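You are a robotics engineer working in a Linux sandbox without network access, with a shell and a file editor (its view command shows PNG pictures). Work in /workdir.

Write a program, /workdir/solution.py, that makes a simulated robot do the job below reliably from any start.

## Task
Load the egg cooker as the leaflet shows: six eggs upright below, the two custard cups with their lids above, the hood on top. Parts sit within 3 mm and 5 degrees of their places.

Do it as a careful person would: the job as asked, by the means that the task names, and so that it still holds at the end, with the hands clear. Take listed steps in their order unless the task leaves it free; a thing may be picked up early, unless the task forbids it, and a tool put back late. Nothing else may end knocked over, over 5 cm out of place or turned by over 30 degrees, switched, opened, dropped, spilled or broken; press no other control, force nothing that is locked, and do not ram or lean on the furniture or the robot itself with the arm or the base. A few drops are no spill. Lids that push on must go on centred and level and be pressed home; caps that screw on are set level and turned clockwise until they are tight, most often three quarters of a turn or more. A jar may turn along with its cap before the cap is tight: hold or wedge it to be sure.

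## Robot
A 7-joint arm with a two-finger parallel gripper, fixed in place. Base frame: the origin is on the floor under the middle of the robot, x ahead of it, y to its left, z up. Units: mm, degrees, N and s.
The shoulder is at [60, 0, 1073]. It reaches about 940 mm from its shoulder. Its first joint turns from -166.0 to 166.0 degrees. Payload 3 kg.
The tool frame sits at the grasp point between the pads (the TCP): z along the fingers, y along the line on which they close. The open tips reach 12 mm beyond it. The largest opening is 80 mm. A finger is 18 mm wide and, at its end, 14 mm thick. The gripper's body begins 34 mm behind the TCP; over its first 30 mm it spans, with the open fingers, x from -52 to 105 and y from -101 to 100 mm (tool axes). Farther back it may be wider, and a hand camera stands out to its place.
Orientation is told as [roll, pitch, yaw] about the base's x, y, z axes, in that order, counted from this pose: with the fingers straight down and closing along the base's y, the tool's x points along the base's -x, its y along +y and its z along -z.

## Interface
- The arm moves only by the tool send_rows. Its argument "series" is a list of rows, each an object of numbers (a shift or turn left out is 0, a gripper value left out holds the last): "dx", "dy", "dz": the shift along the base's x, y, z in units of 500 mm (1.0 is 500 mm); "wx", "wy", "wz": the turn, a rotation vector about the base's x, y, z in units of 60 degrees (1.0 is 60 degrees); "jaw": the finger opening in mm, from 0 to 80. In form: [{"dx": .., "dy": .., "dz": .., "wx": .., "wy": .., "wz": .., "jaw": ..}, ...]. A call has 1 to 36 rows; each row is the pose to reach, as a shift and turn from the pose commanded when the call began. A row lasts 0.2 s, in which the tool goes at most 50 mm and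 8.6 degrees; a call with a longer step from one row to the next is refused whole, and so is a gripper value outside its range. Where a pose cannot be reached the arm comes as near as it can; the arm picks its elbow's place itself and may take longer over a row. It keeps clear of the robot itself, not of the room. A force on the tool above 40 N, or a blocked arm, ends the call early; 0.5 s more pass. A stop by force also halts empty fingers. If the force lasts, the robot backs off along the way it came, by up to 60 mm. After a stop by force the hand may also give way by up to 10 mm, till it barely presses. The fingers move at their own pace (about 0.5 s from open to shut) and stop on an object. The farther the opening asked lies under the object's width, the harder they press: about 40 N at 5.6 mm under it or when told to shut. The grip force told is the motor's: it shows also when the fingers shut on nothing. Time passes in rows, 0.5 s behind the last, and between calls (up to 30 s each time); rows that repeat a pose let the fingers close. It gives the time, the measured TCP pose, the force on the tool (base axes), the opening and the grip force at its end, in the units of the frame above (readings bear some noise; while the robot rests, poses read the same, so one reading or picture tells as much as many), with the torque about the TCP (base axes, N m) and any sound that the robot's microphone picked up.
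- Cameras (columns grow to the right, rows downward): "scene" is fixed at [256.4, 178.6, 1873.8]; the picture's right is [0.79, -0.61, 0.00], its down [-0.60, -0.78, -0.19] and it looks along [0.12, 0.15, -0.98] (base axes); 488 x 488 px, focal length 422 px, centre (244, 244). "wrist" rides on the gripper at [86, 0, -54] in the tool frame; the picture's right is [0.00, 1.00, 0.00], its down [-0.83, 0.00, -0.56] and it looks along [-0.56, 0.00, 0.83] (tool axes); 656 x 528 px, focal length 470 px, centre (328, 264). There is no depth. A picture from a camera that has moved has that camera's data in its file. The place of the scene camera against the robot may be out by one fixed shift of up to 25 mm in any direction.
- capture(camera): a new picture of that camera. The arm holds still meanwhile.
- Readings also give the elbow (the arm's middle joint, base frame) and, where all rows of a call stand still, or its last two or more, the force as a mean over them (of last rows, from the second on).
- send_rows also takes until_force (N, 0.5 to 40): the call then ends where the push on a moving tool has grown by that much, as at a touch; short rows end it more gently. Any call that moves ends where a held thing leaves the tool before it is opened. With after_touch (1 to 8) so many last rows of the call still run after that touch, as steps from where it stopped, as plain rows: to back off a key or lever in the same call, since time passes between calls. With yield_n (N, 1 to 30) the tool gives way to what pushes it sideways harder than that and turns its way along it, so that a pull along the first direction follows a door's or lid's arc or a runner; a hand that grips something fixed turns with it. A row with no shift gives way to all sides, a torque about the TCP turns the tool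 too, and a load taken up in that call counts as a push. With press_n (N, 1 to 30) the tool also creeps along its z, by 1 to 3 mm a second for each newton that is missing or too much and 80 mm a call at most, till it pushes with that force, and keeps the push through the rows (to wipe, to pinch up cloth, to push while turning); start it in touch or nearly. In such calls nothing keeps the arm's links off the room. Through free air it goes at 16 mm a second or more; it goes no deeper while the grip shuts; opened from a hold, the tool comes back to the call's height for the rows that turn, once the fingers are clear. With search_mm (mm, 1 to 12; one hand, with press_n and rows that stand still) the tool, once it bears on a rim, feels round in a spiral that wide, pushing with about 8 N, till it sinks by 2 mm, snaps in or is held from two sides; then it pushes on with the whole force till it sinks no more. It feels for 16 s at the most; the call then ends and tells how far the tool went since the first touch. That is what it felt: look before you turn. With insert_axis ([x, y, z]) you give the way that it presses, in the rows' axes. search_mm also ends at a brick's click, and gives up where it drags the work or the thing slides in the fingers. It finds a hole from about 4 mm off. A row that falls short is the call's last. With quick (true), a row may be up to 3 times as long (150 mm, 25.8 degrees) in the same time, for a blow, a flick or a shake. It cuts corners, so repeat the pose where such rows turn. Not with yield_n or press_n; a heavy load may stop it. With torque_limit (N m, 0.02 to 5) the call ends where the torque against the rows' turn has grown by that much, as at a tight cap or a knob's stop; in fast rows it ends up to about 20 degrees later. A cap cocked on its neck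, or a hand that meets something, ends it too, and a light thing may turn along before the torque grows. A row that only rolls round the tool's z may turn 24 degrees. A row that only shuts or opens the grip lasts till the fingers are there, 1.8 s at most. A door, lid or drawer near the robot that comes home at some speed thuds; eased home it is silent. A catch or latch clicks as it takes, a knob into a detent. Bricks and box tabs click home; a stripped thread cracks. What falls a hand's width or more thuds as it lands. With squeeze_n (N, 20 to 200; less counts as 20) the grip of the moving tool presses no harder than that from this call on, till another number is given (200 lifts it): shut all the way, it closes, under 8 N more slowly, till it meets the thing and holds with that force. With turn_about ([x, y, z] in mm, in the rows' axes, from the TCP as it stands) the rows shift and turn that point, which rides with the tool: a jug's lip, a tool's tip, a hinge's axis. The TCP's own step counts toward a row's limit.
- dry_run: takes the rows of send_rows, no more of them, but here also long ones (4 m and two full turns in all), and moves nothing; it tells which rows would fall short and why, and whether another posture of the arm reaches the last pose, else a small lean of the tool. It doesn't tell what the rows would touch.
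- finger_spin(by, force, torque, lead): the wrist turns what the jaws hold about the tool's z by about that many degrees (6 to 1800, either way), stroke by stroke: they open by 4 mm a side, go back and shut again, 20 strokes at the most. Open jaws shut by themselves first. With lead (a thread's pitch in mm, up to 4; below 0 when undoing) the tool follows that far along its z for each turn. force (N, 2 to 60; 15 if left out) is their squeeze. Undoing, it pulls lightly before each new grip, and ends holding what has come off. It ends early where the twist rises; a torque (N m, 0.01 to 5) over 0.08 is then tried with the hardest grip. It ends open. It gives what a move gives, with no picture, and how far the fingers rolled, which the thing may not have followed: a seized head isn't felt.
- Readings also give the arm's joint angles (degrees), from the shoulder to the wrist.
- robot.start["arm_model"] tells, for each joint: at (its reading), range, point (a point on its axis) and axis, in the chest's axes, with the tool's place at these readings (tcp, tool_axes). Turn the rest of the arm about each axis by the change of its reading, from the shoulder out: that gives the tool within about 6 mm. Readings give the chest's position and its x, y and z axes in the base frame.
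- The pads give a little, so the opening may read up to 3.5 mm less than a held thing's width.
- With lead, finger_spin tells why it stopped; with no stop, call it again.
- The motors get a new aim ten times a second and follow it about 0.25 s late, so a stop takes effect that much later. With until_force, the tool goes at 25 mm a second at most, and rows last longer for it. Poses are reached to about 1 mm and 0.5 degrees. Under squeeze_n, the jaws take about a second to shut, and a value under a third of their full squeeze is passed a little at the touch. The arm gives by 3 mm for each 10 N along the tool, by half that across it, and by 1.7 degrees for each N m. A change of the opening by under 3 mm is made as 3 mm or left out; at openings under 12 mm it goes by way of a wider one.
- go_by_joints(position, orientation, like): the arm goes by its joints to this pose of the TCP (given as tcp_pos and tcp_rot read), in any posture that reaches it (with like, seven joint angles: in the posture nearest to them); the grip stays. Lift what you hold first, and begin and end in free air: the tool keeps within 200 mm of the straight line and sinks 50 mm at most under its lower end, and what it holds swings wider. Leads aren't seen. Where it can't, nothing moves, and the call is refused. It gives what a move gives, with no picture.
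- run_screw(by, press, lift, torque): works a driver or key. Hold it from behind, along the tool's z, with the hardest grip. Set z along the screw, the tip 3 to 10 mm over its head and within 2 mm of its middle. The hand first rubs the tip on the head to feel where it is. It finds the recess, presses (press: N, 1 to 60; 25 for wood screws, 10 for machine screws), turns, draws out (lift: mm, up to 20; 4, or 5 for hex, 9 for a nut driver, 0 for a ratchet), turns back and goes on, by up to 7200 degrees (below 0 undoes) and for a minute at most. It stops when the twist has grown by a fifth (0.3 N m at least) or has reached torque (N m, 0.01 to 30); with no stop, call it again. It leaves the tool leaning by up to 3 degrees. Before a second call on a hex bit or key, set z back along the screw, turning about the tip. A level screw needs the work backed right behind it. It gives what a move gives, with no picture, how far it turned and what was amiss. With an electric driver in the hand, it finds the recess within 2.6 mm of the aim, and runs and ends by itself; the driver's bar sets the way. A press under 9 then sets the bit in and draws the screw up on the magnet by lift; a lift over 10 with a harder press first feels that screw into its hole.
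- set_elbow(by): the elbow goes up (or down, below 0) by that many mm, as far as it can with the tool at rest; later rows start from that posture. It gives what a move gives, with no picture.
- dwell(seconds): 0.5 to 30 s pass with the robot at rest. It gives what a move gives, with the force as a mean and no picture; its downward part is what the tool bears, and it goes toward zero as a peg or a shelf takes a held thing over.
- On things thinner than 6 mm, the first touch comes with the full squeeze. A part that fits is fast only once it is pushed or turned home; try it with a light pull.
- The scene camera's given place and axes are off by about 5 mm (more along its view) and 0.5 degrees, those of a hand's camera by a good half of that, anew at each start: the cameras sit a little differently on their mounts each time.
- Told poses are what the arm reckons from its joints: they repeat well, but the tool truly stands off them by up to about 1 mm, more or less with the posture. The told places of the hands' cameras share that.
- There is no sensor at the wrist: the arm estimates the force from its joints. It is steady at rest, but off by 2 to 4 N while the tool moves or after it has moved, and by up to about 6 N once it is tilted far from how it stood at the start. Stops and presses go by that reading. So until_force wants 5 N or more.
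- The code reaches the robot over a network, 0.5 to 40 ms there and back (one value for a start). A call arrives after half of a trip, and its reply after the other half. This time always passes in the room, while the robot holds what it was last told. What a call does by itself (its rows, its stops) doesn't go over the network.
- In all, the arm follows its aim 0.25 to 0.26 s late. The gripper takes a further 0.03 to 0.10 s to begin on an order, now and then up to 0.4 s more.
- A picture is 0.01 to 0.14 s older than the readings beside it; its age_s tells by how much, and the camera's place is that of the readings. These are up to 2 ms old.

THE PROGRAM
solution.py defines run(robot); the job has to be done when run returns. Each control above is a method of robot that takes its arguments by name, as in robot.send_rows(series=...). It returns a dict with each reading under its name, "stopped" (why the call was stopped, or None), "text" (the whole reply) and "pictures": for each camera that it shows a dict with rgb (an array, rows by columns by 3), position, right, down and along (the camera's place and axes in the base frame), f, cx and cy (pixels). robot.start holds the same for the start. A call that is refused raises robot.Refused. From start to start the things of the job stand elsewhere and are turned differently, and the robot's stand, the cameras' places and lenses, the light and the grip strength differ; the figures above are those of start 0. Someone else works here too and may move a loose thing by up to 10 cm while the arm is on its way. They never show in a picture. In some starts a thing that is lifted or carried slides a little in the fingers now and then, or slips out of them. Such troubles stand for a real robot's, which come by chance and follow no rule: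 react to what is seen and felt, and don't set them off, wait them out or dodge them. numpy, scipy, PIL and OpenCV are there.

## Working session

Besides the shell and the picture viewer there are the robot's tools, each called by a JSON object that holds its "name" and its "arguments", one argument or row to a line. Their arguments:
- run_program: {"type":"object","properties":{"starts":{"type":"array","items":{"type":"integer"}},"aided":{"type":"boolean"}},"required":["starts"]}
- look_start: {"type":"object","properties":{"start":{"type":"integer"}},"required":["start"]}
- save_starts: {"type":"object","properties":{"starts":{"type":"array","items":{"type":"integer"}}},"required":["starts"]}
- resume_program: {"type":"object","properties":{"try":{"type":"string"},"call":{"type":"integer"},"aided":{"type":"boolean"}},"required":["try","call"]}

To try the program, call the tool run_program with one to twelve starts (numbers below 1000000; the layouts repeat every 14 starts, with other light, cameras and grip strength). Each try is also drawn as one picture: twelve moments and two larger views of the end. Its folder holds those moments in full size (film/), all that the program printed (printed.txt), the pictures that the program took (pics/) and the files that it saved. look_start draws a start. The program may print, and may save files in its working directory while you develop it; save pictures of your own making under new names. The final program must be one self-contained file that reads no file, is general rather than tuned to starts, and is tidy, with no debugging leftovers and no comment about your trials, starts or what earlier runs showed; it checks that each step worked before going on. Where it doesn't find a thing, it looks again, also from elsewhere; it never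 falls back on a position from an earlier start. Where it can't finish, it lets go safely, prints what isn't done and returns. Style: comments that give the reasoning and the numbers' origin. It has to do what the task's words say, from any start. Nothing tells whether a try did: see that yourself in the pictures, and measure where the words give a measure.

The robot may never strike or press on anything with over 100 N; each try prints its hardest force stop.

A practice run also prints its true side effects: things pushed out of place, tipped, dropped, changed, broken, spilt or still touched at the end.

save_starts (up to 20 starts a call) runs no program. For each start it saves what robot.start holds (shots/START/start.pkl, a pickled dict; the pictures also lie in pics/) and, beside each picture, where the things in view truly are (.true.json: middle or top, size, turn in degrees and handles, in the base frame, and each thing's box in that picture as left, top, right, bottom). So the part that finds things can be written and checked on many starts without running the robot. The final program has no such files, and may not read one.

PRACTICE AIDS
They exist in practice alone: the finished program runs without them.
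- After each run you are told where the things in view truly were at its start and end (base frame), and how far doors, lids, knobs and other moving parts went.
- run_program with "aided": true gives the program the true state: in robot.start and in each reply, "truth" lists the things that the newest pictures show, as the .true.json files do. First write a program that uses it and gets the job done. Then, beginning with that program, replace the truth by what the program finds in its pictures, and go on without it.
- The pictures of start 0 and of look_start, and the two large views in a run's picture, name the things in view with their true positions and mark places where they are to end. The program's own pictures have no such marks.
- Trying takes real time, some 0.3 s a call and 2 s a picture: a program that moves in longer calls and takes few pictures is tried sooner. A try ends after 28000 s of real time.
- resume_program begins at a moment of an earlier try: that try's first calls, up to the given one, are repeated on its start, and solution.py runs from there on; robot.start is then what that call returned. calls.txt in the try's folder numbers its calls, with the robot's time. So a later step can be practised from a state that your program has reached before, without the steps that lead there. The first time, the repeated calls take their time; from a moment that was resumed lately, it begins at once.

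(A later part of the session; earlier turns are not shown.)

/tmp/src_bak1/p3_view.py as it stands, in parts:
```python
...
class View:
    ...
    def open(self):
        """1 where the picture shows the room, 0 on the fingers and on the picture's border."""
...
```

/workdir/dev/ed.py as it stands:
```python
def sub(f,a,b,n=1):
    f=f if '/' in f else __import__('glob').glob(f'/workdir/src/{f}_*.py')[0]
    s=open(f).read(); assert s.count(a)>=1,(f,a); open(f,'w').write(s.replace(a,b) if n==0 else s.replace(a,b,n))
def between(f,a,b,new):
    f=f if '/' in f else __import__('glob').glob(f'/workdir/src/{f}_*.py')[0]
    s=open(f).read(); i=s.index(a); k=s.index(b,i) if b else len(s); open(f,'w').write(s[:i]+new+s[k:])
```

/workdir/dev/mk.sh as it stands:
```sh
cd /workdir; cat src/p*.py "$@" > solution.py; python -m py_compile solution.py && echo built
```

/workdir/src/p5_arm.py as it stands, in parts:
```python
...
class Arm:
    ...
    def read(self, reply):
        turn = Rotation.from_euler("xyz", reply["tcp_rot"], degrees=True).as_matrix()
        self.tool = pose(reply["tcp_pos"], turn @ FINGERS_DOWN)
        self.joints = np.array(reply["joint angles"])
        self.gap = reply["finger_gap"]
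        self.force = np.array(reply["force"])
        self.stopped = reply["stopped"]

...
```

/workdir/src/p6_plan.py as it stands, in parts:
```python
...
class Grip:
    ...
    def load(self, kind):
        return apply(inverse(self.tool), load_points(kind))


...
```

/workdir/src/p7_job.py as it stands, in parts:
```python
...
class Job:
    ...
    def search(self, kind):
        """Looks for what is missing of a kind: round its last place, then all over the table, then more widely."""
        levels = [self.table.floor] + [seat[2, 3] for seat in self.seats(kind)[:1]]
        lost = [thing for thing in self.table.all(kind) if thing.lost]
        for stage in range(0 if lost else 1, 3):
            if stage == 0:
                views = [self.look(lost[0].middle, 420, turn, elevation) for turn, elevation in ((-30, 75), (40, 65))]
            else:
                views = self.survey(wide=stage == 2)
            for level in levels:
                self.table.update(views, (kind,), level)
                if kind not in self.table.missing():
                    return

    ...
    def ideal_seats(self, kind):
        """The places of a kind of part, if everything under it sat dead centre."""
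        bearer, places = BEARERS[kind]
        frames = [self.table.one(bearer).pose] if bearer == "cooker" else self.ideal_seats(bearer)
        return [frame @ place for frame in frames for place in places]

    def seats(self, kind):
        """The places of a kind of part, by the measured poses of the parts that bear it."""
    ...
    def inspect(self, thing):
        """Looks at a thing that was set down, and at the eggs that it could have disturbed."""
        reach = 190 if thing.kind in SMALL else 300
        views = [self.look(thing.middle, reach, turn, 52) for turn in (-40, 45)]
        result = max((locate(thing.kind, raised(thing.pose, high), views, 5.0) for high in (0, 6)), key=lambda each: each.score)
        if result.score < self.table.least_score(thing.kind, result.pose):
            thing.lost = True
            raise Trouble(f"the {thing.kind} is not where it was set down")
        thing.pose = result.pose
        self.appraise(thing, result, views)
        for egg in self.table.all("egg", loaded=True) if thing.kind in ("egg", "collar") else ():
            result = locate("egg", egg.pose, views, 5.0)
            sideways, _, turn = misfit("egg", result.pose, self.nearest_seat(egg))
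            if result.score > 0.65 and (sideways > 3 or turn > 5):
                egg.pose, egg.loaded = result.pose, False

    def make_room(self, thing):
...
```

```bash
cd /workdir && for s in 208 209; do echo == $s; grep -v -e "pick sc" -e "TROUBLE in put injected" -e "trouble while" -e "choice 1 of" runs/019_start$s/notes.txt | sed -n '/rack nudged/,$p' | sed 's/stance.*gap/gap/; s/; the commande.* \[\([0-9]\)/ [\1/; s/true-est.*|//; s/true-est \[[^]]*\]//' | cut -c1-120; done
```

```text
== 208
[219|p57] FAULT rack nudged
[223|p59] study egg [603.9 103.9 780.9] tilt 41  tilt 39/40.9
[232|p60]  drop off-seat [-1.3  2.1 -1.1] gap 41.2
[238|p62]  check egg False off [-1.6  1.8 -0.4] 1.4  free 0.89  
[242|p64] study egg [513.2 189.1 781.4] tilt 91  tilt 91/90.7
[252|p65]  drop off-seat [-0.4  0.7 -0.8] gap 41.2
[265|p69]  check egg False off [-1.3  1.9 -0.8] 1.6  free 0.94  
[265|p69] study egg [394.4 521.5 813.5] tilt 2  tilt 2/1.7
[275|p70]  drop off-seat [-0.8  2.1 -0.4] gap 41.4
[283|p72]  check egg False off [-1.4  2.2 -0.6] 0.5  free 0.90  
[283|p72]  UNLOADED egg [484.4 433.5 813.5] 82.1  tilt 0/82.1
[287|p74]  check egg False off [-1.3  1.8 -1.8] 0.5  free 0.96  
[287|p74] study egg [482.3 433.9 812.6] tilt 0  tilt 0/0.5
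[296|p75]  drop off-seat [-1.1  2.3 -2.5] gap 42.0
[302|p77]  check egg False off [-1.1  2.  -1.3] 0.4  free 0.95  
[306|p79]  check egg False off [-1.2  2.  -1.2] 0.4  free 0.96  
[306|p79] study egg [482.3 434.1 813.3] tilt 0  tilt 0/0.4
[315|p80]  drop off-seat [-1.   2.2 -0.7] gap 42.0
[321|p82]  check egg False off [-1.1  2.2 -1.6] 0.3  free 0.96  
[325|p84] study egg [556.2 142.4 780.7] tilt 36  tilt 35/35.9
[334|p85]  drop off-seat [-0.4  1.6  0.4] gap 41.2
[340|p87]  check egg False off [-1.   2.  -0.8] 1.6  free 0.93  
[344|p89]  check egg False off [-0.8  2.  -1.7] 0.3  free 0.96  
[344|p89] study egg [482.7 434.1 812.7] tilt 0  tilt 0/0.2
[353|p90]  drop off-seat [-1.1  2.1 -1.9] gap 42.0
[359|p92]  check egg False off [-0.8  2.2 -1.7] 0.7  free 0.92  
[363|p94]  check egg False off [-0.8  2.1 -0.5] 0.8  free 0.94  
[363|p94] study egg [394.9 521.8 813.9] tilt 1  tilt 1/0.9
[373|p95]  drop off-seat [-0.7  1.2  0.3] gap 41.4
[380|p97]  check egg False off [-0.9  2.1 -0.7] 1.0  free 0.89  
[384|p99]  check egg False off [-0.9  1.9 -0.5] 1.2  free 0.93  
[384|p99] study egg [526.5 477.8 814. ] tilt 1  tilt 1/1.3
[394|p100]  drop off-seat [-0.6  0.9  0. ] gap 41.2
[401|p102]  check egg False off [-1.   1.9 -0.6] 0.7  free 0.92  
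[405|p104]  check egg True off [-0.7  2.2 -2.1] 0.0  free 0.96  
[405|p104] study egg [482.9 434.3 812.3] tilt 0  tilt 0/0.0
[409|p106]  check egg True off [-0.8  2.1 -0.4] 0.9  free 0.91  
[409|p106] study egg [395.  521.7 813.9] tilt 1  tilt 0/0.9
[413|p108]  check egg True off [-0.8  1.9 -0.5] 0.9  free 0.92  
[413|p108] study egg [526.5 477.8 813.9] tilt 1  tilt 1/1.0
[417|p110] study collar [257.3 801.2 799. ] tilt 0  tilt 0/0.0 dyaw -0.3
[417|p110] FAULT blocked
[421|p112] study collar [257.3 801.1 799. ] tilt 0  tilt 0/0.0 dyaw -0.3
[421|p112] FAULT blocked
[425|p114] study cup [332.9 595.6 785.1] tilt 1  tilt 0/0.7
[437|p115]  drop off-seat [0.5 0.3 0.4] gap 55.9
[446|p117] study collar [257.3 801.7 798.6] tilt 0  tilt 0/0.4 dyaw -0.2
[458|p118]  drop off-seat [0.4 0.5 0.1] gap 8.8
[467|p120] study collar [258.  802.1 798.9] tilt 0  tilt 0/0.4 dyaw -0.5
[477|p121]  drop off-seat [-0.4  0.1  0.1] gap 8.8
[484|p123]  check collar True off [-0.7 -0.3  0.5] 0.6  free 0.48 seated 0.46  tilt 0/0.1 dyaw 0.0
[488|p125] study shelf [345.7 387.  752.8] tilt 0  tilt 0/0.2 dyaw 0.0
[488|p125] FAULT blocked
[492|p127] study shelf [346.  387.  752.9] tilt 0  tilt 0/0.1 dyaw 0.0
[492|p127] FAULT blocked
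[496|p129] study lid [487.6 289.  756.2] tilt 0  tilt 0/0.3
[508|p130]  drop off-seat [ 0.   0.6 -0.1] gap 14.7
[517|p132] study shelf [345.9 386.9 752.7] tilt 0  tilt 0/0.1 dyaw 0.0
[529|p133]  drop off-seat [ 0.6  0.2 -0.5] gap 27.7
[538|p135] study shelf [346.4 387.2 752.8] tilt 0  tilt 0/0.2 dyaw -0.4
[547|p136]  drop off-seat [-0.2  0.1 -0.4] gap 27.7
[553|p138]  check shelf True off [ 0.2  0.3 -0.9] 0.1  free 0.78 seated 0.74  tilt 0/0.1 dyaw 0.1
[557|p140] study cup [619.7 428.2 784.9] tilt 1  tilt 0/0.6
[567|p141]  drop off-seat [-0.1  1.2 -0.5] gap 55.6
[573|p143]  check cup True off [-0.3  1.3  0.2] 0.9  free 0.56 seated 0.55  tilt 0/0.1
[577|p145] study cup [333.3 596.1 785.1] tilt 0  tilt 0/0.4
[587|p146]  drop off-seat [ 0.6  0.2 -0.7] gap 55.9
[593|p148]  check cup True off [ 0.6 -0.4 -0. ] 0.7  free 0.61 seated 0.60  tilt 0/0.1
[593|p148] FAULT cup nudged
[597|p150] study lid [263.8 547.9 755.8] tilt 0  tilt 0/0.2
[606|p151]  drop off-seat [-0.2  1.   0. ] gap 14.7
[613|p153]  check lid True off [-0.2  0.7 -0.4] 2.0  free 0.70 seated 0.62  tilt 0/0.1
[617|p155] study lid [487.9 289.7 756.4] tilt 0  tilt 0/0.3
[626|p156]  drop off-seat [ 0.1  0.4 -0.5] gap 14.7
[632|p158]  check lid True off [ 0.4 -0.3  0.4] 1.2  free 0.75 seated 0.63  tilt 0/0.1
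[636|p160] study hood [757.  213.8 817.8] tilt 0  tilt 0/0.2 dyaw -0.0
[649|p161]  drop off-seat [ 0.1  0.2 -0. ] gap 13.9
[658|p163] study hood [757.1 214.2 817.9] tilt 0  tilt 0/0.1 dyaw -0.2
[668|p164]  drop off-seat [-0.4 -0.  -1.3] gap 13.9
[675|p166]  check hood True off [ 0.  -0.5 -1.3] 0.3  free 0.66 seated 0.59  tilt 0/0.1 dyaw -0.2
[677|p166] cpu 72 MB 262 undone [] clock [1519.4]
== 209
[171|p47] FAULT rack nudged
[175|p49] study egg [494.6 302.3 775.5] tilt 0  tilt 0/0.4
[184|p50]  drop off-seat [-0.1  1.7  0.5] gap 40.9
[191|p52]  check egg False off [-2.   1.4 -0.1] 0.5  free 0.93  
[191|p52]  UNLOADED egg [550.5 504.  814.9] 8.3  tilt 0/8.3
[195|p54] study egg [670.5 260.6 781.3] tilt 1  tilt 1/0.8
[204|p55]  drop off-seat [-1.5  1.4 -0.1] gap 41.2
[210|p57]  check egg False off [-1.9  1.5  0.2] 1.0  free 0.94  
[210|p57]  UNLOADED egg [595.9 547.8 815.4] 69.2  tilt 1/69.2
[214|p59]  check egg False off [-1.9  1.5 -0.2] 0.4  free 0.94  
[214|p59] study egg [550.7 504.  813.9] tilt 1  tilt 0/0.5
[223|p60]  drop off-seat [-0.8  1.9 -0.3] gap 41.5
[229|p62]  check egg False off [-2.1  1.1 -0.5] 0.2  free 0.93  
[233|p64]  check egg False off [-2.3  1.  -0.5] 0.7  free 0.91  
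[233|p64] study egg [594.  547.5 813.4] tilt 1  tilt 1/0.8
[243|p65]  drop off-seat [-1.4  1.3  0.4] gap 41.9
[250|p67]  check egg False off [-1.9  1.3 -1.1] 0.8  free 0.92  
[254|p69]  check egg False off [-2.   1.2 -0.3] 0.4  free 0.94  
[254|p69] study egg [462.8 591.4 813.7] tilt 0  tilt 0/0.5
[264|p70]  drop off-seat [-0.9  1.3  0.6] gap 41.1
[272|p72]  check egg False off [-2.   1.1 -0. ] 0.9  free 0.89  
[276|p74]  check egg False off [-1.9  0.9  0.2] 0.6  free 0.94  
[276|p74] study egg [506.7 635.  814. ] tilt 1  tilt 0/0.6
[285|p75]  drop off-seat [-1.2  1.4 -0.3] gap 41.5
[291|p77]  check egg False off [-2.   1.3  0.3] 0.7  free 0.95  
[295|p79]  check egg False off [-2.1  1.2 -0.5] 0.2  free 0.95  
[295|p79] study egg [550.4 503.7 813.6] tilt 0  tilt 0/0.0
[304|p80]  drop off-seat [-1.4  1.5 -0.6] gap 41.4
[310|p82]  check egg False off [-1.8  1.3 -0.4] 0.9  free 0.91  
[314|p84]  check egg True off [-0.1 -0.2 -1.3] 0.4  free 0.94  
[314|p84] study egg [594.7 547.7 812.6] tilt 0  tilt 0/0.3
[318|p86]  check egg True off [-0.3 -0.3  0.2] 0.8  free 0.94  
[318|p86] study egg [462.9 591.5 814.1] tilt 1  tilt 1/0.7
[322|p88]  check egg True off [-0.6 -0.5  0.3] 1.0  free 0.92  
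[322|p88] study egg [506.6 635.1 814. ] tilt 1  tilt 1/0.9
[326|p90]  check egg True off [-0.3 -0.1 -0.4] 0.4  free 0.96  
[326|p90] study egg [550.7 504.  813.6] tilt 1  tilt 0/0.5
[332|p92] study collar [323.5 810.8 798.7] tilt 0  tilt 0/0.1 dyaw -0.0
[332|p92] FAULT blocked
[336|p94] study collar [323.5 810.7 798.9] tilt 0  tilt 0/0.1 dyaw 0.1
[336|p94] FAULT blocked
[340|p96] study cup [426.  694.6 784.8] tilt 0  tilt 0/0.1
[351|p97]  drop off-seat [-0.1  0.7 -0.3] gap 55.6
[360|p99] study collar [323.7 810.7 798.5] tilt 0  tilt 0/0.2 dyaw 0.3
[371|p100]  drop off-seat [-0.1  0.3  0.4] gap 8.8
[380|p102] study collar [323.  810.8 798.2] tilt 0  tilt 0/0.2 dyaw 0.1
[389|p103]  drop off-seat [ 0.7 -0.2 -1.5] gap 8.8
[396|p105]  check collar True off [ 0.2 -0.7 -0.4] 0.1  free 0.51 seated 0.51  tilt 0/0.2 dyaw 0.0
[400|p107] study shelf [402.  448.4 752.3] tilt 0  tilt 0/0.1 dyaw -0.2
[400|p107] FAULT blocked
[404|p109] study shelf [402.  448.4 752.4] tilt 0  tilt 0/0.2 dyaw -0.2
[404|p109] FAULT blocked
[408|p111] study lid [557.  373.6 755.6] tilt 1  tilt 0/0.5
[414|p112] TROUBLE in pick the fingers missed the lid
[421|p114] study shelf [401.9 448.6 752.3] tilt 0  tilt 0/0.1 dyaw -0.2
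[433|p115]  drop off-seat [-0.1  0.1 -0.8] gap 27.8
[442|p117] study shelf [402.  448.9 752.2] tilt 0  tilt 0/0.2 dyaw -0.1
[451|p118]  drop off-seat [ 0.5  0.5 -0.6] gap 27.8
[457|p120]  check shelf True off [ 0.5  0.2 -0.5] 0.2  free 0.86 seated 0.85  tilt 0/0.2 dyaw -0.1
[461|p122] study cup [652.3 468.3 784.9] tilt 0  tilt 0/0.4
[461|p122]  plan cup [] choice None of 1 1s
[465|p124] study cup [426.2 694.6 784.8] tilt 0  tilt 0/0.2
[475|p125]  drop off-seat [ 0.1 -0.4 -0. ] gap 55.6
[481|p127]  check cup True off [-0.2 -0.3 -0.2] 0.3  free 0.64 seated 0.64  tilt 0/0.2
[485|p129] study cup [652.6 468.7 784.7] tilt 0  tilt 0/0.5
[485|p129]  plan cup [] choice None of 1 0s
[485|p129]  plan cup ['lid'] choice None of 1 0s
[489|p131] study hood [832.4 430.3 817.3] tilt 4  tilt 4/4.1 dyaw -0.1
[497|p132]   STOP: stopped in row 34: the held thing left the tool; the command [140.8, 746.9, 933.0] [1.3, 2.4, 0.9] ga
[497|p132] TROUBLE in put the arm was stopped: stopped in row 34: the held thing left the tool; the commanded pose is no
[505|p134] SEARCH hood missing []
[509|p136] study cup [652.3 468.5 785. ] tilt 0  tilt 0/0.2
[517|p137]   STOP: stopped in row 6: the held thing left the tool [651.6, 467.8, 917.9] [-0.4, 0.9, 0.4] gap 0.0
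[517|p137] TROUBLE in put the arm was stopped: stopped in row 6: the held thing left the tool; the commanded pose is now
[525|p139] SEARCH cup missing []
[529|p141] study cup [637.1 459.5 785. ] tilt 1  tilt 0/0.5
[537|p142]   STOP: stopped in row 4: the held thing left the tool [0.1, 1.8, 0.7] gap 0.0
[537|p142] TROUBLE in put the arm was stopped: stopped in row 4: the held thing left the tool; the commanded pose is now
[545|p144] SEARCH cup missing []
[549|p146] study cup [636.8 456.6 785.2] tilt 0  tilt 0/0.1
[559|p147]  drop off-seat [-0.4 -0.2  0.7] gap 55.4
[565|p149]  check cup True off [-0.7  0.1  0.4] 0.0  free 0.64 seated 0.64  tilt 0/0.2
[565|p149] FAULT cup nudged
[569|p151] study lid [647.3 392.3 756. ] tilt 1  tilt 0/0.5
[581|p152]  drop off-seat [ 0.1  1.1 -0.3] gap 14.5
[590|p154] study lid [345.6 629.7 756.2] tilt 1  tilt 0/0.7
[599|p155]  drop off-seat [0.7 0.  1. ] gap 14.7
[605|p157]  check lid True off [0.3 0.1 0.2] 0.8  free 0.75 seated 0.69  tilt 0/0.2
[609|p159] study lid [647.5 392.8 756. ] tilt 0  tilt 0/0.4
[618|p160]  drop off-seat [-0.1 -0.7  0.2] gap 14.7
[624|p162]  check lid True off [-0.6 -0.   0.3] 1.8  free 0.73 seated 0.66  tilt 0/0.2
[628|p164] study hood [133.  750.5 817.7] tilt 0  tilt 0/0.2 dyaw 0.3
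[637|p165]  drop off-seat [ 0.2  0.  -1.4] gap 13.9
[644|p167]  check hood True off [ 0.1 -0.2 -0.7] 0.3  free 0.66 seated 0.62  tilt 0/0.2 dyaw -0.2
[646|p167] cpu 68 MB 262 undone [] clock [1403.6]
```

```bash
cd /workdir && cat > dev/s1.py <<'E'
from lib import *
for d in sorted(glob.glob('/workdir/runs/01[3-9]_start*')+glob.glob('/workdir/runs/02*_start*')):
    f=d+'/log.pkl'
    if not os.path.exists(f): continue
    L=pickle.load(open(f,'rb'))['log']; notes=open(d+'/notes.txt').read()
    last=None
    for i,l in enumerate(L):
        if l[0]=='send_rows' and l[1].get('squeeze_n'): last=l[2]
        if l[0]=='send_rows' and 'left the tool' in (l[2]['stopped'] or ''):
            p=np.array(l[2]['tcp_pos'])-last['tcp_pos']
            print(os.path.basename(d),'gap %.0f'%last['finger_gap'],'rise %.0f'%p[2],'across %.0f'%np.hypot(*p[:2]),'dt %.1f'%(l[2]['clock']-last['clock']),l[2]['stopped'][:18],'sound:',l[2].get('sound') or l[2].get('sounds'))
E
cd dev && python s1.py
```

```text
013_start1 gap 28 rise 80 across 1 dt 5.3 stopped in row 8:  sound: None
015_start12 gap 9 rise 122 across 4 dt 3.5 stopped in row 7:  sound: None
015_start12 gap 14 rise 122 across 1 dt 3.2 stopped in row 6:  sound: None
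016_start144 gap 41 rise 84 across 1 dt 4.3 stopped in row 4:  sound: None
016_start157 gap 14 rise 97 across 0 dt 3.8 stopped in row 5:  sound: None
017_start168 gap 14 rise 113 across 1 dt 3.3 stopped in row 5:  sound: None
017_start173 gap 14 rise 144 across 1 dt 3.5 stopped in row 6:  sound: None
018_start205 gap 15 rise 12 across 1 dt 1.5 stopped in row 6:  sound: None
019_start209 gap 14 rise 97 across 759 dt 11.3 stopped in row 34: sound: None
019_start209 gap 55 rise 136 across 0 dt 3.5 stopped in row 6:  sound: None
019_start209 gap 55 rise 88 across 0 dt 3.3 stopped in row 4:  sound: None
```

```bash
cd /workdir && cat > dev/e23.py <<'E'
from ed import *
sub('p7','''        """Looks for what is missing of a kind: round its last place, then all over the table, then more widely."""
        levels = [self.table.floor] + [seat[2, 3] for seat in self.seats(kind)[:1]]
''','''        """Looks for what is missing of a kind: round its last place, then all over the table, then more widely.

        A thing that fell may lie on the table, near its seat, or on anything between.
        """
        top = self.ideal_seats(kind)[0][2, 3]
        levels = [self.table.floor, *np.arange(top, self.table.floor + 15, -22)]
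''')
sub('p7','''            if result.score > 0.65 and (sideways > 3 or turn > 5):
                egg.pose, egg.loaded = result.pose, False
''','''            if result.score > 0.65 and result.sought.sum() > 110 and (sideways > 3 or turn > 5):
                egg.loaded = False  # it shows well, in both views, and looks askew: it gets a look of its own
''')
E
cd dev && python e23.py && cd .. && sh dev/mk.sh dev/hook.py
```

```text
built
```

{"name": "run_program", "arguments": {
  "starts": [210,211,212,213,214,215,216,217,218,170],
  "aided": true
}}

```text
start 210: the program ran to its end; ended at 805 s after 357 calls; force stops 0; side effects: none; picture: runs/020_start210/film.png
truly, at the start (base frame, mm): egg rack middle [53.0, 583.0, 769.0], turned 142.0 degrees; egg middle [390.0, 185.0, 776.0], turned 98.0 degrees; egg middle [521.0, 199.0, 782.0], turned -45.0 degrees; egg middle [745.0, 99.0, 762.0], turned -3.0 degrees; egg middle [608.0, 375.0, 776.0], turned 108.0 degrees; egg middle [570.0, 6.0, 776.0], turned 46.0 degrees; egg middle [609.0, 111.0, 782.0], turned -45.0 degrees; steam collar middle [233.0, 784.0, 778.0], turned 175.0 degrees; cup shelf middle [310.0, 352.0, 766.0], turned -45.0 degrees; custard cup middle [320.0, 589.0, 768.0], turned -45.0 degrees; cup lid middle [153.0, 403.0, 760.0], turned -122.0 degrees; custard cup middle [510.0, 323.0, 768.0], turned -24.0 degrees; cup lid middle [453.0, 242.0, 761.0], turned 52.0 degrees; steam hood middle [742.0, 289.0, 793.0], turned 29.0 degrees; black work board middle [380.0, 423.0, 752.0], turned -45.0 degrees; egg cooker middle [420.0, 462.0, 778.0], turned -45.0 degrees
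truly, at the end (base frame, mm): egg rack middle [423.0, 464.0, 815.0], turned 135.0 degrees; egg middle [445.0, 398.0, 814.0], turned -29.0 degrees; egg middle [401.0, 442.0, 814.0], turned 123.0 degrees; steam collar middle [423.0, 465.0, 831.0], turned 135.0 degrees; cup shelf middle [424.0, 465.0, 869.0], turned -45.0 degrees; custard cup middle [460.0, 427.0, 875.0], turned 78.0 degrees; cup lid middle [459.0, 428.0, 902.0], turned -96.0 degrees; custard cup middle [386.0, 502.0, 875.0], turned -70.0 degrees; cup lid middle [387.0, 502.0, 902.0], turned 65.0 degrees; steam hood middle [422.0, 465.0, 900.0], turned 135.0 degrees; egg cooker middle [420.0, 462.0, 778.0], turned -45.0 degrees; black work board middle [380.0, 423.0, 752.0], turned -45.0 degrees
the arm was stopped: stopped in row 4: the held thing left the tool; the commanded pose is now the measured one
the cooker is loaded

start 211: the program ran to its end; ended at 746 s after 346 calls; force stops 0; side effects: es egg3 broken; picture: runs/020_start211/film.png
truly, at the start (base frame, mm): egg rack middle [98.0, 515.0, 769.0], turned -45.0 degrees; egg middle [477.0, 84.0, 782.0], turned -45.0 degrees; egg middle [494.0, 202.0, 776.0], turned -71.0 degrees; egg middle [752.0, 20.0, 762.0], turned 31.0 degrees; egg middle [633.0, 94.0, 776.0], turned -163.0 degrees; egg middle [565.0, -4.0, 782.0], turned -45.0 degrees; egg middle [600.0, 166.0, 776.0], turned 42.0 degrees; steam collar middle [231.0, 684.0, 779.0], turned -131.0 degrees; cup shelf middle [310.0, 281.0, 766.0], turned -45.0 degrees; custard cup middle [264.0, 508.0, 768.0], turned -68.0 degrees; cup lid middle [174.0, 378.0, 761.0], turned 10.0 degrees; custard cup middle [547.0, 292.0, 768.0], turned -45.0 degrees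; steam hood middle [743.0, 251.0, 793.0], turned -114.0 degrees; egg cooker middle [420.0, 392.0, 778.0], turned -45.0 degrees; black work board middle [380.0, 352.0, 752.0], turned -45.0 degrees; egg cooker leaflet middle [581.0, 585.0, 873.0], turned -42.0 degrees
truly, at the end (base frame, mm): egg rack middle [423.0, 394.0, 815.0], turned -45.0 degrees; egg middle [358.0, 417.0, 814.0], turned 83.0 degrees; egg middle [445.0, 329.0, 814.0], turned -50.0 degrees; egg middle [402.0, 460.0, 815.0], turned -45.0 degrees; egg middle [-10559.0, -1840.0, -59984.0], turned -126.0 degrees; egg middle [445.0, 416.0, 813.0], turned 0.0 degrees; egg middle [401.0, 373.0, 814.0], turned 79.0 degrees; steam collar middle [231.0, 684.0, 779.0], turned -131.0 degrees; cup shelf middle [310.0, 281.0, 766.0], turned -45.0 degrees; custard cup middle [264.0, 508.0, 768.0], turned -68.0 degrees; cup lid middle [174.0, 378.0, 761.0], turned 10.0 degrees; custard cup middle [547.0, 292.0, 768.0], turned -45.0 degrees; cup lid middle [402.0, 121.0, 761.0], turned -34.0 degrees; steam hood middle [744.0, 251.0, 793.0], turned -114.0 degrees
the egg was moved
the arm was stopped: stopped in row 6: the held thing left the tool; the commanded pose is now the measured one
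the arm was stopped: stopped in row 6: the held thing left the tool; the commanded pose is now the measured one
the egg is not where it was
the egg is not where it was
the egg is not where it was
the egg is not where it was
not loaded: egg, collar, shelf, cup, lid, hood

start 212: the program ran to its end; ended at 885 s after 392 calls; force stops 0; side effects: none; picture: runs/020_start212/film.png
truly, at the start (base frame, mm): egg rack middle [98.0, 515.0, 769.0], turned -45.0 degrees; egg middle [477.0, 84.0, 782.0], turned -45.0 degrees; egg middle [632.0, 301.0, 776.0], turned -136.0 degrees; egg middle [521.0, 40.0, 782.0], turned -45.0 degrees; egg middle [418.0, 111.0, 776.0], turned 140.0 degrees; egg middle [607.0, -123.0, 762.0], turned 80.0 degrees; egg middle [656.0, -60.0, 762.0], turned -121.0 degrees; steam collar middle [200.0, 726.0, 777.0], turned 154.0 degrees; cup shelf middle [310.0, 281.0, 766.0], turned -45.0 degrees; custard cup middle [350.0, 544.0, 768.0], turned 121.0 degrees; cup lid middle [200.0, 407.0, 761.0], turned -4.0 degrees; custard cup middle [547.0, 292.0, 768.0], turned -45.0 degrees; cup lid middle [494.0, 221.0, 761.0], turned 105.0 degrees; steam hood middle [713.0, 158.0, 793.0], turned 121.0 degrees; black work board middle [380.0, 352.0, 752.0], turned -45.0 degrees; egg cooker middle [420.0, 392.0, 778.0], turned -45.0 degrees
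truly, at the end (base frame, mm): egg rack middle [424.0, 395.0, 815.0], turned -45.0 degrees; egg middle [445.0, 329.0, 815.0], turned -165.0 degrees; steam collar middle [423.0, 395.0, 831.0], turned 135.0 degrees; cup shelf middle [423.0, 395.0, 869.0], turned -45.0 degrees; custard cup middle [387.0, 432.0, 875.0], turned 57.0 degrees; cup lid middle [387.0, 432.0, 902.0], turned -64.0 degrees; custard cup middle [460.0, 358.0, 875.0], turned -87.0 degrees; cup lid middle [459.0, 359.0, 902.0], turned 57.0 degrees; steam hood middle [422.0, 395.0, 900.0], turned 135.0 degrees; egg cooker middle [420.0, 392.0, 778.0], turned -45.0 degrees; black work board middle [380.0, 352.0, 752.0], turned -45.0 degrees
the egg was moved
the egg was moved
the cooker is loaded

start 213: the program ran to its end; ended at 917 s after 409 calls; force stops 0; side effects: none; picture: runs/020_start213/film.png
truly, at the start (base frame, mm): egg rack middle [168.0, 646.0, 769.0], turned 131.0 degrees; egg middle [750.0, -40.0, 762.0], turned 84.0 degrees; egg middle [663.0, 199.0, 782.0], turned -45.0 degrees; egg middle [663.0, 111.0, 782.0], turned -45.0 degrees; egg middle [500.0, 207.0, 776.0], turned -147.0 degrees; egg middle [706.0, 67.0, 782.0], turned -45.0 degrees; egg middle [853.0, 61.0, 761.0], turned -168.0 degrees; steam collar middle [351.0, 747.0, 779.0], turned -54.0 degrees; cup shelf middle [451.0, 352.0, 766.0], turned -45.0 degrees; custard cup middle [462.0, 589.0, 768.0], turned -45.0 degrees; cup lid middle [255.0, 444.0, 760.0], turned -92.0 degrees; custard cup middle [688.0, 363.0, 768.0], turned -45.0 degrees; cup lid middle [609.0, 260.0, 761.0], turned 20.0 degrees; steam hood middle [869.0, 243.0, 793.0], turned 68.0 degrees; black work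 board middle [522.0, 423.0, 752.0], turned -45.0 degrees; egg cooker middle [561.0, 462.0, 778.0], turned -45.0 degrees
truly, at the end (base frame, mm): egg rack middle [565.0, 465.0, 815.0], turned 135.0 degrees; egg middle [544.0, 531.0, 813.0], turned -150.0 degrees; egg middle [500.0, 487.0, 814.0], turned 86.0 degrees; egg middle [543.0, 443.0, 813.0], turned 179.0 degrees; egg middle [587.0, 399.0, 814.0], turned -7.0 degrees; steam collar middle [564.0, 466.0, 831.0], turned -45.0 degrees; cup shelf middle [565.0, 466.0, 869.0], turned -45.0 degrees; custard cup middle [528.0, 502.0, 875.0], turned 81.0 degrees; cup lid middle [603.0, 428.0, 902.0], turned -51.0 degrees; custard cup middle [602.0, 429.0, 875.0], turned -78.0 degrees; cup lid middle [528.0, 502.0, 902.0], turned 34.0 degrees; steam hood middle [565.0, 466.0, 900.0], turned 135.0 degrees
the shelf was moved
the shelf was moved
the arm was stopped: stopped in row 7: the held thing left the tool; the commanded pose is now the measured one
the cooker is loaded

start 214: the program ran to its end; ended at 746 s after 329 calls; force stops 0; side effects: none; picture: runs/020_start214/film.png
truly, at the start (base frame, mm): egg rack middle [204.0, 550.0, 769.0], turned -45.0 degrees; egg middle [741.0, -25.0, 762.0], turned 178.0 degrees; egg middle [627.0, 163.0, 782.0], turned -45.0 degrees; egg middle [627.0, 76.0, 782.0], turned -45.0 degrees; egg middle [695.0, 243.0, 776.0], turned -125.0 degrees; egg middle [518.0, 141.0, 776.0], turned 113.0 degrees; egg middle [715.0, 76.0, 782.0], turned -45.0 degrees; steam collar middle [319.0, 757.0, 778.0], turned -43.0 degrees; cup shelf middle [416.0, 317.0, 766.0], turned -45.0 degrees; custard cup middle [426.0, 554.0, 768.0], turned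 -45.0 degrees; cup lid middle [344.0, 474.0, 761.0], turned -55.0 degrees; custard cup middle [732.0, 343.0, 768.0], turned 140.0 degrees; cup lid middle [557.0, 232.0, 761.0], turned -45.0 degrees; steam hood middle [858.0, 161.0, 792.0], turned 92.0 degrees; black work board middle [486.0, 387.0, 752.0], turned -45.0 degrees; egg cooker middle [526.0, 427.0, 778.0], turned -45.0 degrees
truly, at the end (base frame, mm): egg rack middle [529.0, 430.0, 815.0], turned -45.0 degrees; steam collar middle [529.0, 430.0, 831.0], turned -45.0 degrees; cup shelf middle [529.0, 430.0, 869.0], turned -45.0 degrees; custard cup middle [566.0, 393.0, 875.0], turned 75.0 degrees; cup lid middle [492.0, 467.0, 902.0], turned -12.0 degrees; custard cup middle [492.0, 467.0, 875.0], turned 123.0 degrees; cup lid middle [566.0, 393.0, 902.0], turned -37.0 degrees; steam hood middle [529.0, 431.0, 900.0], turned 135.0 degrees; egg cooker middle [526.0, 427.0, 778.0], turned -45.0 degrees; black work board middle [487.0, 388.0, 752.0], turned -45.0 degrees
the cooker is loaded

start 215: the program ran to its end; ended at 759 s after 337 calls; force stops 0; side effects: none; picture: runs/020_start215/film.png
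truly, at the start (base frame, mm): egg rack middle [239.0, 585.0, 769.0], turned -45.0 degrees; egg middle [619.0, 155.0, 781.0], turned -45.0 degrees; egg middle [663.0, 199.0, 781.0], turned -45.0 degrees; egg middle [663.0, 111.0, 781.0], turned -45.0 degrees; egg middle [706.0, 155.0, 781.0], turned -45.0 degrees; egg middle [706.0, 67.0, 781.0], turned -45.0 degrees; egg middle [661.0, 312.0, 776.0], turned 36.0 degrees; steam collar middle [367.0, 743.0, 779.0], turned -112.0 degrees; cup shelf middle [451.0, 352.0, 766.0], turned -45.0 degrees; custard cup middle [424.0, 581.0, 768.0], turned -154.0 degrees; cup lid middle [321.0, 450.0, 761.0], turned -3.0 degrees; custard cup middle [855.0, 146.0, 768.0], turned -42.0 degrees; cup lid middle [559.0, 239.0, 761.0], turned 57.0 degrees; steam hood middle [829.0, 291.0, 793.0], turned 47.0 degrees
truly, at the end (base frame, mm): egg rack middle [564.0, 465.0, 815.0], turned -45.0 degrees; egg middle [586.0, 399.0, 813.0], turned -30.0 degrees; egg middle [498.0, 487.0, 814.0], turned 67.0 degrees; egg middle [542.0, 443.0, 814.0], turned 117.0 degrees; steam collar middle [565.0, 465.0, 831.0], turned -45.0 degrees; cup shelf middle [565.0, 465.0, 869.0], turned -45.0 degrees; custard cup middle [527.0, 503.0, 875.0], turned -34.0 degrees; cup lid middle [528.0, 502.0, 902.0], turned -7.0 degrees; custard cup middle [602.0, 429.0, 875.0], turned -27.0 degrees; cup lid middle [602.0, 429.0, 902.0], turned 56.0 degrees; steam hood middle [565.0, 465.0, 900.0], turned 135.0 degrees
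the cooker is loaded

start 216: the program ran to its end; ended at 855 s after 374 calls; force stops 0; side effects: none; picture: runs/020_start216/film.png
truly, at the start (base frame, mm): egg rack middle [168.0, 515.0, 769.0], turned -45.0 degrees; egg middle [548.0, 84.0, 781.0], turned -45.0 degrees; egg middle [479.0, 110.0, 776.0], turned 178.0 degrees; egg middle [592.0, 40.0, 781.0], turned -45.0 degrees; egg middle [636.0, 84.0, 781.0], turned -45.0 degrees; egg middle [636.0, -4.0, 781.0], turned -45.0 degrees; egg middle [721.0, -57.0, 762.0], turned -166.0 degrees; steam collar middle [289.0, 635.0, 779.0], turned -45.0 degrees; cup shelf middle [380.0, 281.0, 766.0], turned -45.0 degrees; custard cup middle [391.0, 518.0, 768.0], turned -45.0 degrees; cup lid middle [264.0, 400.0, 761.0], turned -27.0 degrees; custard cup middle [619.0, 274.0, 768.0], turned 129.0 degrees; cup lid middle [552.0, 210.0, 761.0], turned -51.0 degrees; steam hood middle [798.0, 193.0, 793.0], turned 9.0 degrees
truly, at the end (base frame, mm): egg rack middle [494.0, 395.0, 815.0], turned -45.0 degrees; egg middle [516.0, 329.0, 814.0], turned -102.0 degrees; steam collar middle [494.0, 395.0, 831.0], turned -45.0 degrees; cup shelf middle [494.0, 395.0, 869.0], turned -45.0 degrees; custard cup middle [457.0, 431.0, 875.0], turned 107.0 degrees; cup lid middle [531.0, 358.0, 902.0], turned -72.0 degrees; custard cup middle [531.0, 359.0, 875.0], turned 85.0 degrees; cup lid middle [457.0, 431.0, 902.0], turned -39.0 degrees; steam hood middle [494.0, 394.0, 900.0], turned 136.0 degrees; egg cooker middle [491.0, 392.0, 778.0], turned -45.0 degrees; black work board middle [451.0, 352.0, 752.0], turned -45.0 degrees
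the fingers missed the collar
the collar was moved
the cooker is loaded

start 217: the program ran to its end; ended at 801 s after 350 calls; force stops 0; side effects: none; picture: runs/020_start217/film.png
truly, at the start (base frame, mm): egg rack middle [133.0, 479.0, 769.0], turned -45.0 degrees; egg middle [652.0, 190.0, 776.0], turned -12.0 degrees; egg middle [669.0, -116.0, 762.0], turned 55.0 degrees; egg middle [556.0, 5.0, 781.0], turned -45.0 degrees; egg middle [600.0, 49.0, 781.0], turned -45.0 degrees; egg middle [600.0, -39.0, 781.0], turned -45.0 degrees; egg middle [644.0, 5.0, 781.0], turned -45.0 degrees; steam collar middle [238.0, 660.0, 779.0], turned 5.0 degrees; cup shelf middle [345.0, 246.0, 766.0], turned -45.0 degrees; custard cup middle [402.0, 525.0, 768.0], turned 156.0 degrees; cup lid middle [295.0, 432.0, 761.0], turned -147.0 degrees; custard cup middle [545.0, 197.0, 768.0], turned 49.0 degrees; cup lid middle [426.0, 106.0, 761.0], turned 26.0 degrees; steam hood middle [780.0, 138.0, 792.0], turned -138.0 degrees; egg cooker middle [455.0, 356.0, 778.0], turned -45.0 degrees; black work board middle [416.0, 317.0, 752.0], turned -45.0 degrees
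truly, at the end (base frame, mm): egg rack middle [460.0, 359.0, 815.0], turned -45.0 degrees; egg middle [481.0, 294.0, 813.0], turned 30.0 degrees; steam collar middle [458.0, 359.0, 831.0], turned -45.0 degrees; cup shelf middle [459.0, 360.0, 869.0], turned -45.0 degrees; custard cup middle [495.0, 323.0, 875.0], turned 173.0 degrees; cup lid middle [495.0, 323.0, 902.0], turned -57.0 degrees; custard cup middle [423.0, 396.0, 875.0], turned 35.0 degrees; cup lid middle [422.0, 396.0, 902.0], turned 56.0 degrees; steam hood middle [459.0, 359.0, 900.0], turned -45.0 degrees; egg cooker middle [455.0, 356.0, 778.0], turned -45.0 degrees; black work board middle [416.0, 317.0, 752.0], turned -45.0 degrees
the cooker is loaded

start 218: the program ran to its end; ended at 806 s after 358 calls; force stops 0; side effects: none; picture: runs/020_start218/film.png
truly, at the start (base frame, mm): egg rack middle [133.0, 621.0, 769.0], turned -45.0 degrees; egg middle [513.0, 190.0, 782.0], turned -45.0 degrees; egg middle [650.0, 4.0, 762.0], turned 36.0 degrees; egg middle [556.0, 146.0, 782.0], turned -45.0 degrees; egg middle [724.0, 96.0, 762.0], turned -139.0 degrees; egg middle [600.0, 103.0, 782.0], turned -45.0 degrees; egg middle [529.0, 304.0, 776.0], turned -162.0 degrees; steam collar middle [219.0, 813.0, 779.0], turned 116.0 degrees; cup shelf middle [345.0, 387.0, 766.0], turned -45.0 degrees; custard cup middle [368.0, 638.0, 768.0], turned 102.0 degrees; cup lid middle [286.0, 540.0, 761.0], turned 45.0 degrees; custard cup middle [582.0, 398.0, 768.0], turned -45.0 degrees; cup lid middle [474.0, 251.0, 761.0], turned 28.0 degrees; steam hood middle [763.0, 325.0, 793.0], turned -88.0 degrees; black work board middle [416.0, 458.0, 752.0], turned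 -45.0 degrees; egg cooker middle [455.0, 498.0, 778.0], turned -45.0 degrees
truly, at the end (base frame, mm): egg rack middle [459.0, 500.0, 815.0], turned -45.0 degrees; egg middle [481.0, 435.0, 813.0], turned -30.0 degrees; egg middle [437.0, 478.0, 813.0], turned 120.0 degrees; steam collar middle [458.0, 501.0, 831.0], turned 134.0 degrees; cup shelf middle [458.0, 500.0, 869.0], turned -46.0 degrees; custard cup middle [495.0, 463.0, 875.0], turned -142.0 degrees; cup lid middle [495.0, 463.0, 902.0], turned 98.0 degrees; custard cup middle [422.0, 538.0, 875.0], turned -75.0 degrees; cup lid middle [422.0, 538.0, 902.0], turned 49.0 degrees; steam hood middle [458.0, 501.0, 900.0], turned -46.0 degrees; egg cooker middle [455.0, 498.0, 778.0], turned -45.0 degrees; black work board middle [416.0, 458.0, 752.0], turned -45.0 degrees
the cooker is loaded

start 170: the program ran to its end; ended at 885 s after 388 calls; force stops 0; side effects: none; picture: runs/020_start170/film.png
truly, at the start (base frame, mm): egg rack middle [98.0, 515.0, 769.0], turned -45.0 degrees; egg middle [477.0, 84.0, 782.0], turned -45.0 degrees; egg middle [632.0, 301.0, 776.0], turned -136.0 degrees; egg middle [521.0, 40.0, 782.0], turned -45.0 degrees; egg middle [418.0, 111.0, 776.0], turned 140.0 degrees; egg middle [607.0, -123.0, 762.0], turned 80.0 degrees; egg middle [656.0, -60.0, 762.0], turned -121.0 degrees; steam collar middle [200.0, 726.0, 777.0], turned 154.0 degrees; cup shelf middle [310.0, 281.0, 766.0], turned -45.0 degrees; custard cup middle [350.0, 544.0, 768.0], turned 121.0 degrees; cup lid middle [200.0, 407.0, 761.0], turned -4.0 degrees; custard cup middle [547.0, 292.0, 768.0], turned -45.0 degrees; cup lid middle [494.0, 221.0, 761.0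], turned 105.0 degrees; steam hood middle [713.0, 158.0, 793.0], turned 121.0 degrees; egg cooker middle [420.0, 392.0, 778.0], turned -45.0 degrees; black work board middle [380.0, 352.0, 752.0], turned -45.0 degrees
truly, at the end (base frame, mm): egg rack middle [423.0, 395.0, 815.0], turned -45.0 degrees; egg middle [445.0, 329.0, 815.0], turned -165.0 degrees; steam collar middle [422.0, 395.0, 831.0], turned 135.0 degrees; cup shelf middle [423.0, 395.0, 869.0], turned -45.0 degrees; custard cup middle [386.0, 431.0, 875.0], turned 90.0 degrees; cup lid middle [460.0, 358.0, 902.0], turned -33.0 degrees; custard cup middle [460.0, 358.0, 875.0], turned -90.0 degrees; cup lid middle [386.0, 431.0, 902.0], turned 93.0 degrees; steam hood middle [423.0, 394.0, 900.0], turned 135.0 degrees; egg cooker middle [420.0, 392.0, 778.0], turned -45.0 degrees; black work board middle [380.0, 352.0, 752.0], turned -45.0 degrees
the egg was moved
the cooker is loaded
```

```bash
cd /workdir && grep -v "choice 1 of" runs/020_start211/notes.txt | sed 's/; the commande.* \[\([0-9]\)/ [\1/' | cut -c1-170 | head -50; cd dev; python s1.py | tail -5
```

```text
[33|p16] bearings fix [ 1.7 -1.2  1.4] floor 749.1 missing []
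[37|p18] study rack [ 97.5 514.  752.3] tilt 0 true-est [ 0.5  1.  -0.3] tilt 0/0.1 dyaw 0.0
[42|p19]  pick sc 0.93/178 0.88/208 0.90/159 stance [45.2 -0.2 -0.1] gap 27.5/28.0 q3 30
[46|p19]  drop off-seat [ 0.3  0.5 -0.7] stance [45.  -0.1 -0.1] force [-0.3 -2.4  0. ] gap 27.5
[52|p21]  check rack True off [ 1.   0.1 -1. ] 0.3 true-est [-0.4  0.9 -0.1] tilt 0/0.3 dyaw 0.2 | free 0.49 seated 0.45 true-est [-0.   1.2 -1. ] tilt 0/0.1 dyaw 0.2
[56|p23] study egg [564.2  -3.6 781. ] tilt 1 true-est [ 0.8 -0.4 -0.6] tilt 0/1.2
[61|p24]  pick sc 0.94/96 0.99/96 0.97/96 stance [14.9  0.1  9.5] gap 42.2/42.7 q3 6
[65|p24]  drop off-seat [-0.   1.  -0.8] stance [59.5 -0.2 10. ] force [ 0.3 -3.1  3.8] gap 42.2
[71|p26]  check egg True off [ 0.1  0.4 -2. ] 0.6 true-est [-0.1  1.  -0.8] tilt 1/0.7 | free 0.80  
[75|p28] study egg [599.8 165.9 774.7] tilt 0 true-est [ 0.2  0.1 -0.3] tilt 0/0.1
[81|p29]  pick sc 0.97/96 0.97/96 0.97/96 stance [158.1   0.1  10.6] gap 42.2/42.7 q3 14
[85|p29]  drop off-seat [-0.   0.5 -1.1] stance [-165.1    0.1    9.9] force [ 1.  -0.9  0.4] gap 42.2
[93|p31]  check egg True off [ 0.   0.2 -1. ] 1.3 true-est [-0.1  0.8 -0.9] tilt 1/1.4 | free 0.95  
[97|p33] study egg [632.5  93.9 774.9] tilt 0 true-est [ 0.5  0.1 -0.5] tilt 0/0.2
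[99|p34] TROUBLE in pick the egg was moved
[106|p36] study egg [476.4  83.8 780.9] tilt 1 true-est [ 0.6  0.2 -0.5] tilt 0/0.9
[111|p37]  pick sc 0.96/96 0.98/96 0.97/96 stance [53.  -0.2 -1. ] gap 41.5/42.7 q3 -1
[116|p37]  drop off-seat [-0.3  0.4 -0.3] stance [179.9   0.3   0.1] force [ 0.3 -2.   0.7] gap 41.5
[123|p39]  check egg True off [-0.4 -0.1 -0.8] 1.5 true-est [ 0.1  1.1 -1. ] tilt 1/1.5 | free 0.96  
[127|p41] study egg [493.7 201.2 775. ] tilt 0 true-est [ 0.3  0.8 -0.6] tilt 0/0.0
[132|p42]  pick sc 0.96/96 0.96/96 0.95/96 stance [72.4  0.  -0.2] gap 41.8/42.7 q3 0
[136|p42]  drop off-seat [ 0.  -0.1 -0.5] stance [90.  -0.   0.1] force [ 0.8 -2.1  0.2] gap 41.5
[142|p44]  check egg True off [-0.2 -0.1 -0.7] 0.4 true-est [ 0.6  1.2 -1.2] tilt 0/0.4 | free 0.93  
[146|p46] study egg [750.5  21.2 761.5] tilt 90 true-est [0.6 0.2 0.5] tilt 90/90.4
[152|p47]  pick sc 0.80/96 0.80/96 0.89/96 stance [121.3  -0.1 -21.7] gap 41.5/42.7 q3 6
[154|p47]   STOP: stopped in row 6: the held thing left the tool [1.2, -0.9, -2.9] gap 27.9
[154|p47] TROUBLE in put the arm was stopped: stopped in row 6: the held thing left the tool; the commanded pose is now the measured one
[158|p47]  drop off-seat [ 0.4  0.9 27.5] stance [121.8  -0.  -21.1] force [ 1.4 -0.9 -1.8] gap 0.0
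[167|p49] study egg [696.6 106.7 770.9] tilt 114 true-est [ 0.8 -0.4 -0.3] tilt 115/114.2
[172|p50]  pick sc 0.94/96 0.97/96 0.95/96 stance [ 52.2 -11.2 -20.2] gap 48.3/49.8 q3 11
[176|p50]  drop off-seat [0.9 0.8 2.6] stance [26.7  8.9  2.1] force [-0.4 -1.7 -0.6] gap 48.3
[186|p54] study egg [757.1  19.7 760.4] tilt 100 true-est [ 0.2 -0.4 -0.1] tilt 98/99.9
[192|p55]  pick sc 0.80/96 0.83/96 0.86/96 stance [119.1   0.1 -20.7] gap 41.1/42.7 q3 16
[196|p55]  drop off-seat [-0.3 -0.7  0. ] stance [75.   0.2 35.2] force [ 0.2 -3.  -0.6] gap 41.1
[207|p59] study egg [563.2  -3.1 781. ] tilt 85 true-est [ 0.4 -0.3 -0.2] tilt 84/85.2
[212|p60]  pick sc 0.90/96 0.96/96 0.96/96 stance [-13.9   0.2 -19. ] gap 41.5/42.7 q3 -18
[216|p60]  drop off-seat [-0.1 -0.6  0.1] stance [15.1  0.2 35. ] force [-0.6 -2.3 -0.7] gap 41.1
[226|p64] study egg [519.9 124.3 780.7] tilt 44 true-est [ 0.3 -0.2 -0.8] tilt 43/43.9
[231|p65]  pick sc 0.97/96 0.97/96 0.96/96 stance [ 75.4   0.1 -20.4] gap 41.1/42.7 q3 26
[235|p65]  drop off-seat [ 0.2  0.1 -0.7] stance [89.7 -0.2 24. ] force [ 0.3 -1.3  1.1] gap 41.1
[241|p67]  check egg True off [-0.1 -0.1 -0.6] 2.4 true-est [ 0.8  0.4 -0.2] tilt 2/2.4 | free 0.91  
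[245|p69] study egg [561.3  -4.8 781. ] tilt 149 true-est [-1.1 -0.4  2.4] tilt 31/148.8
[250|p70]  pick sc 0.98/96 0.96/96 0.98/96 stance [15.9 -0.2 30.4] gap 41.1/42.7 q3 11
[254|p70]  drop off-seat [0.  0.1 0.1] stance [ 44.9  -0.1 -24.9] force [-0.2 -0.6 -3.5] gap 41.1
[264|p74] study egg [475.   84.1 781.1] tilt 90 true-est [ 1.1  0.  -0.1] tilt 88/89.8
[269|p75]  pick sc 0.95/96 0.97/96 0.96/96 stance [ 45.4  -0.1 -29. ] gap 41.1/42.7 q3 38
[273|p75]  drop off-seat [0.2 0.4 1.2] stance [15.   0.2 25.3] force [-0.8 -3.5  1. ] gap 41.1
[283|p79] study egg [473.9  83.4 780.5] tilt 34 true-est [ 0.9 -0.1 -0.9] tilt 34/34.0
[288|p80]  pick sc 0.98/96 0.98/96 0.99/96 stance [ 14.7   0.  -10.3] gap 41.1/42.7 q3 -0
[290|p80]   STOP: stopped in row 6: the held thing left the tool [472.8, 82.9, 889.2] [-0.2, -1.1, -2.4] gap 30.9
019_start209 gap 55 rise 88 across 0 dt 3.3 stopped in row 4:  sound: None
020_start210 gap 14 rise 77 across 0 dt 3.0 stopped in row 4:  sound: None
020_start211 gap 42 rise 73 across 1 dt 3.3 stopped in row 6:  sound: None
020_start211 gap 41 rise 104 across 0 dt 3.3 stopped in row 6:  sound: None
020_start213 gap 14 rise 168 across 1 dt 3.5 stopped in row 7:  sound: None
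```

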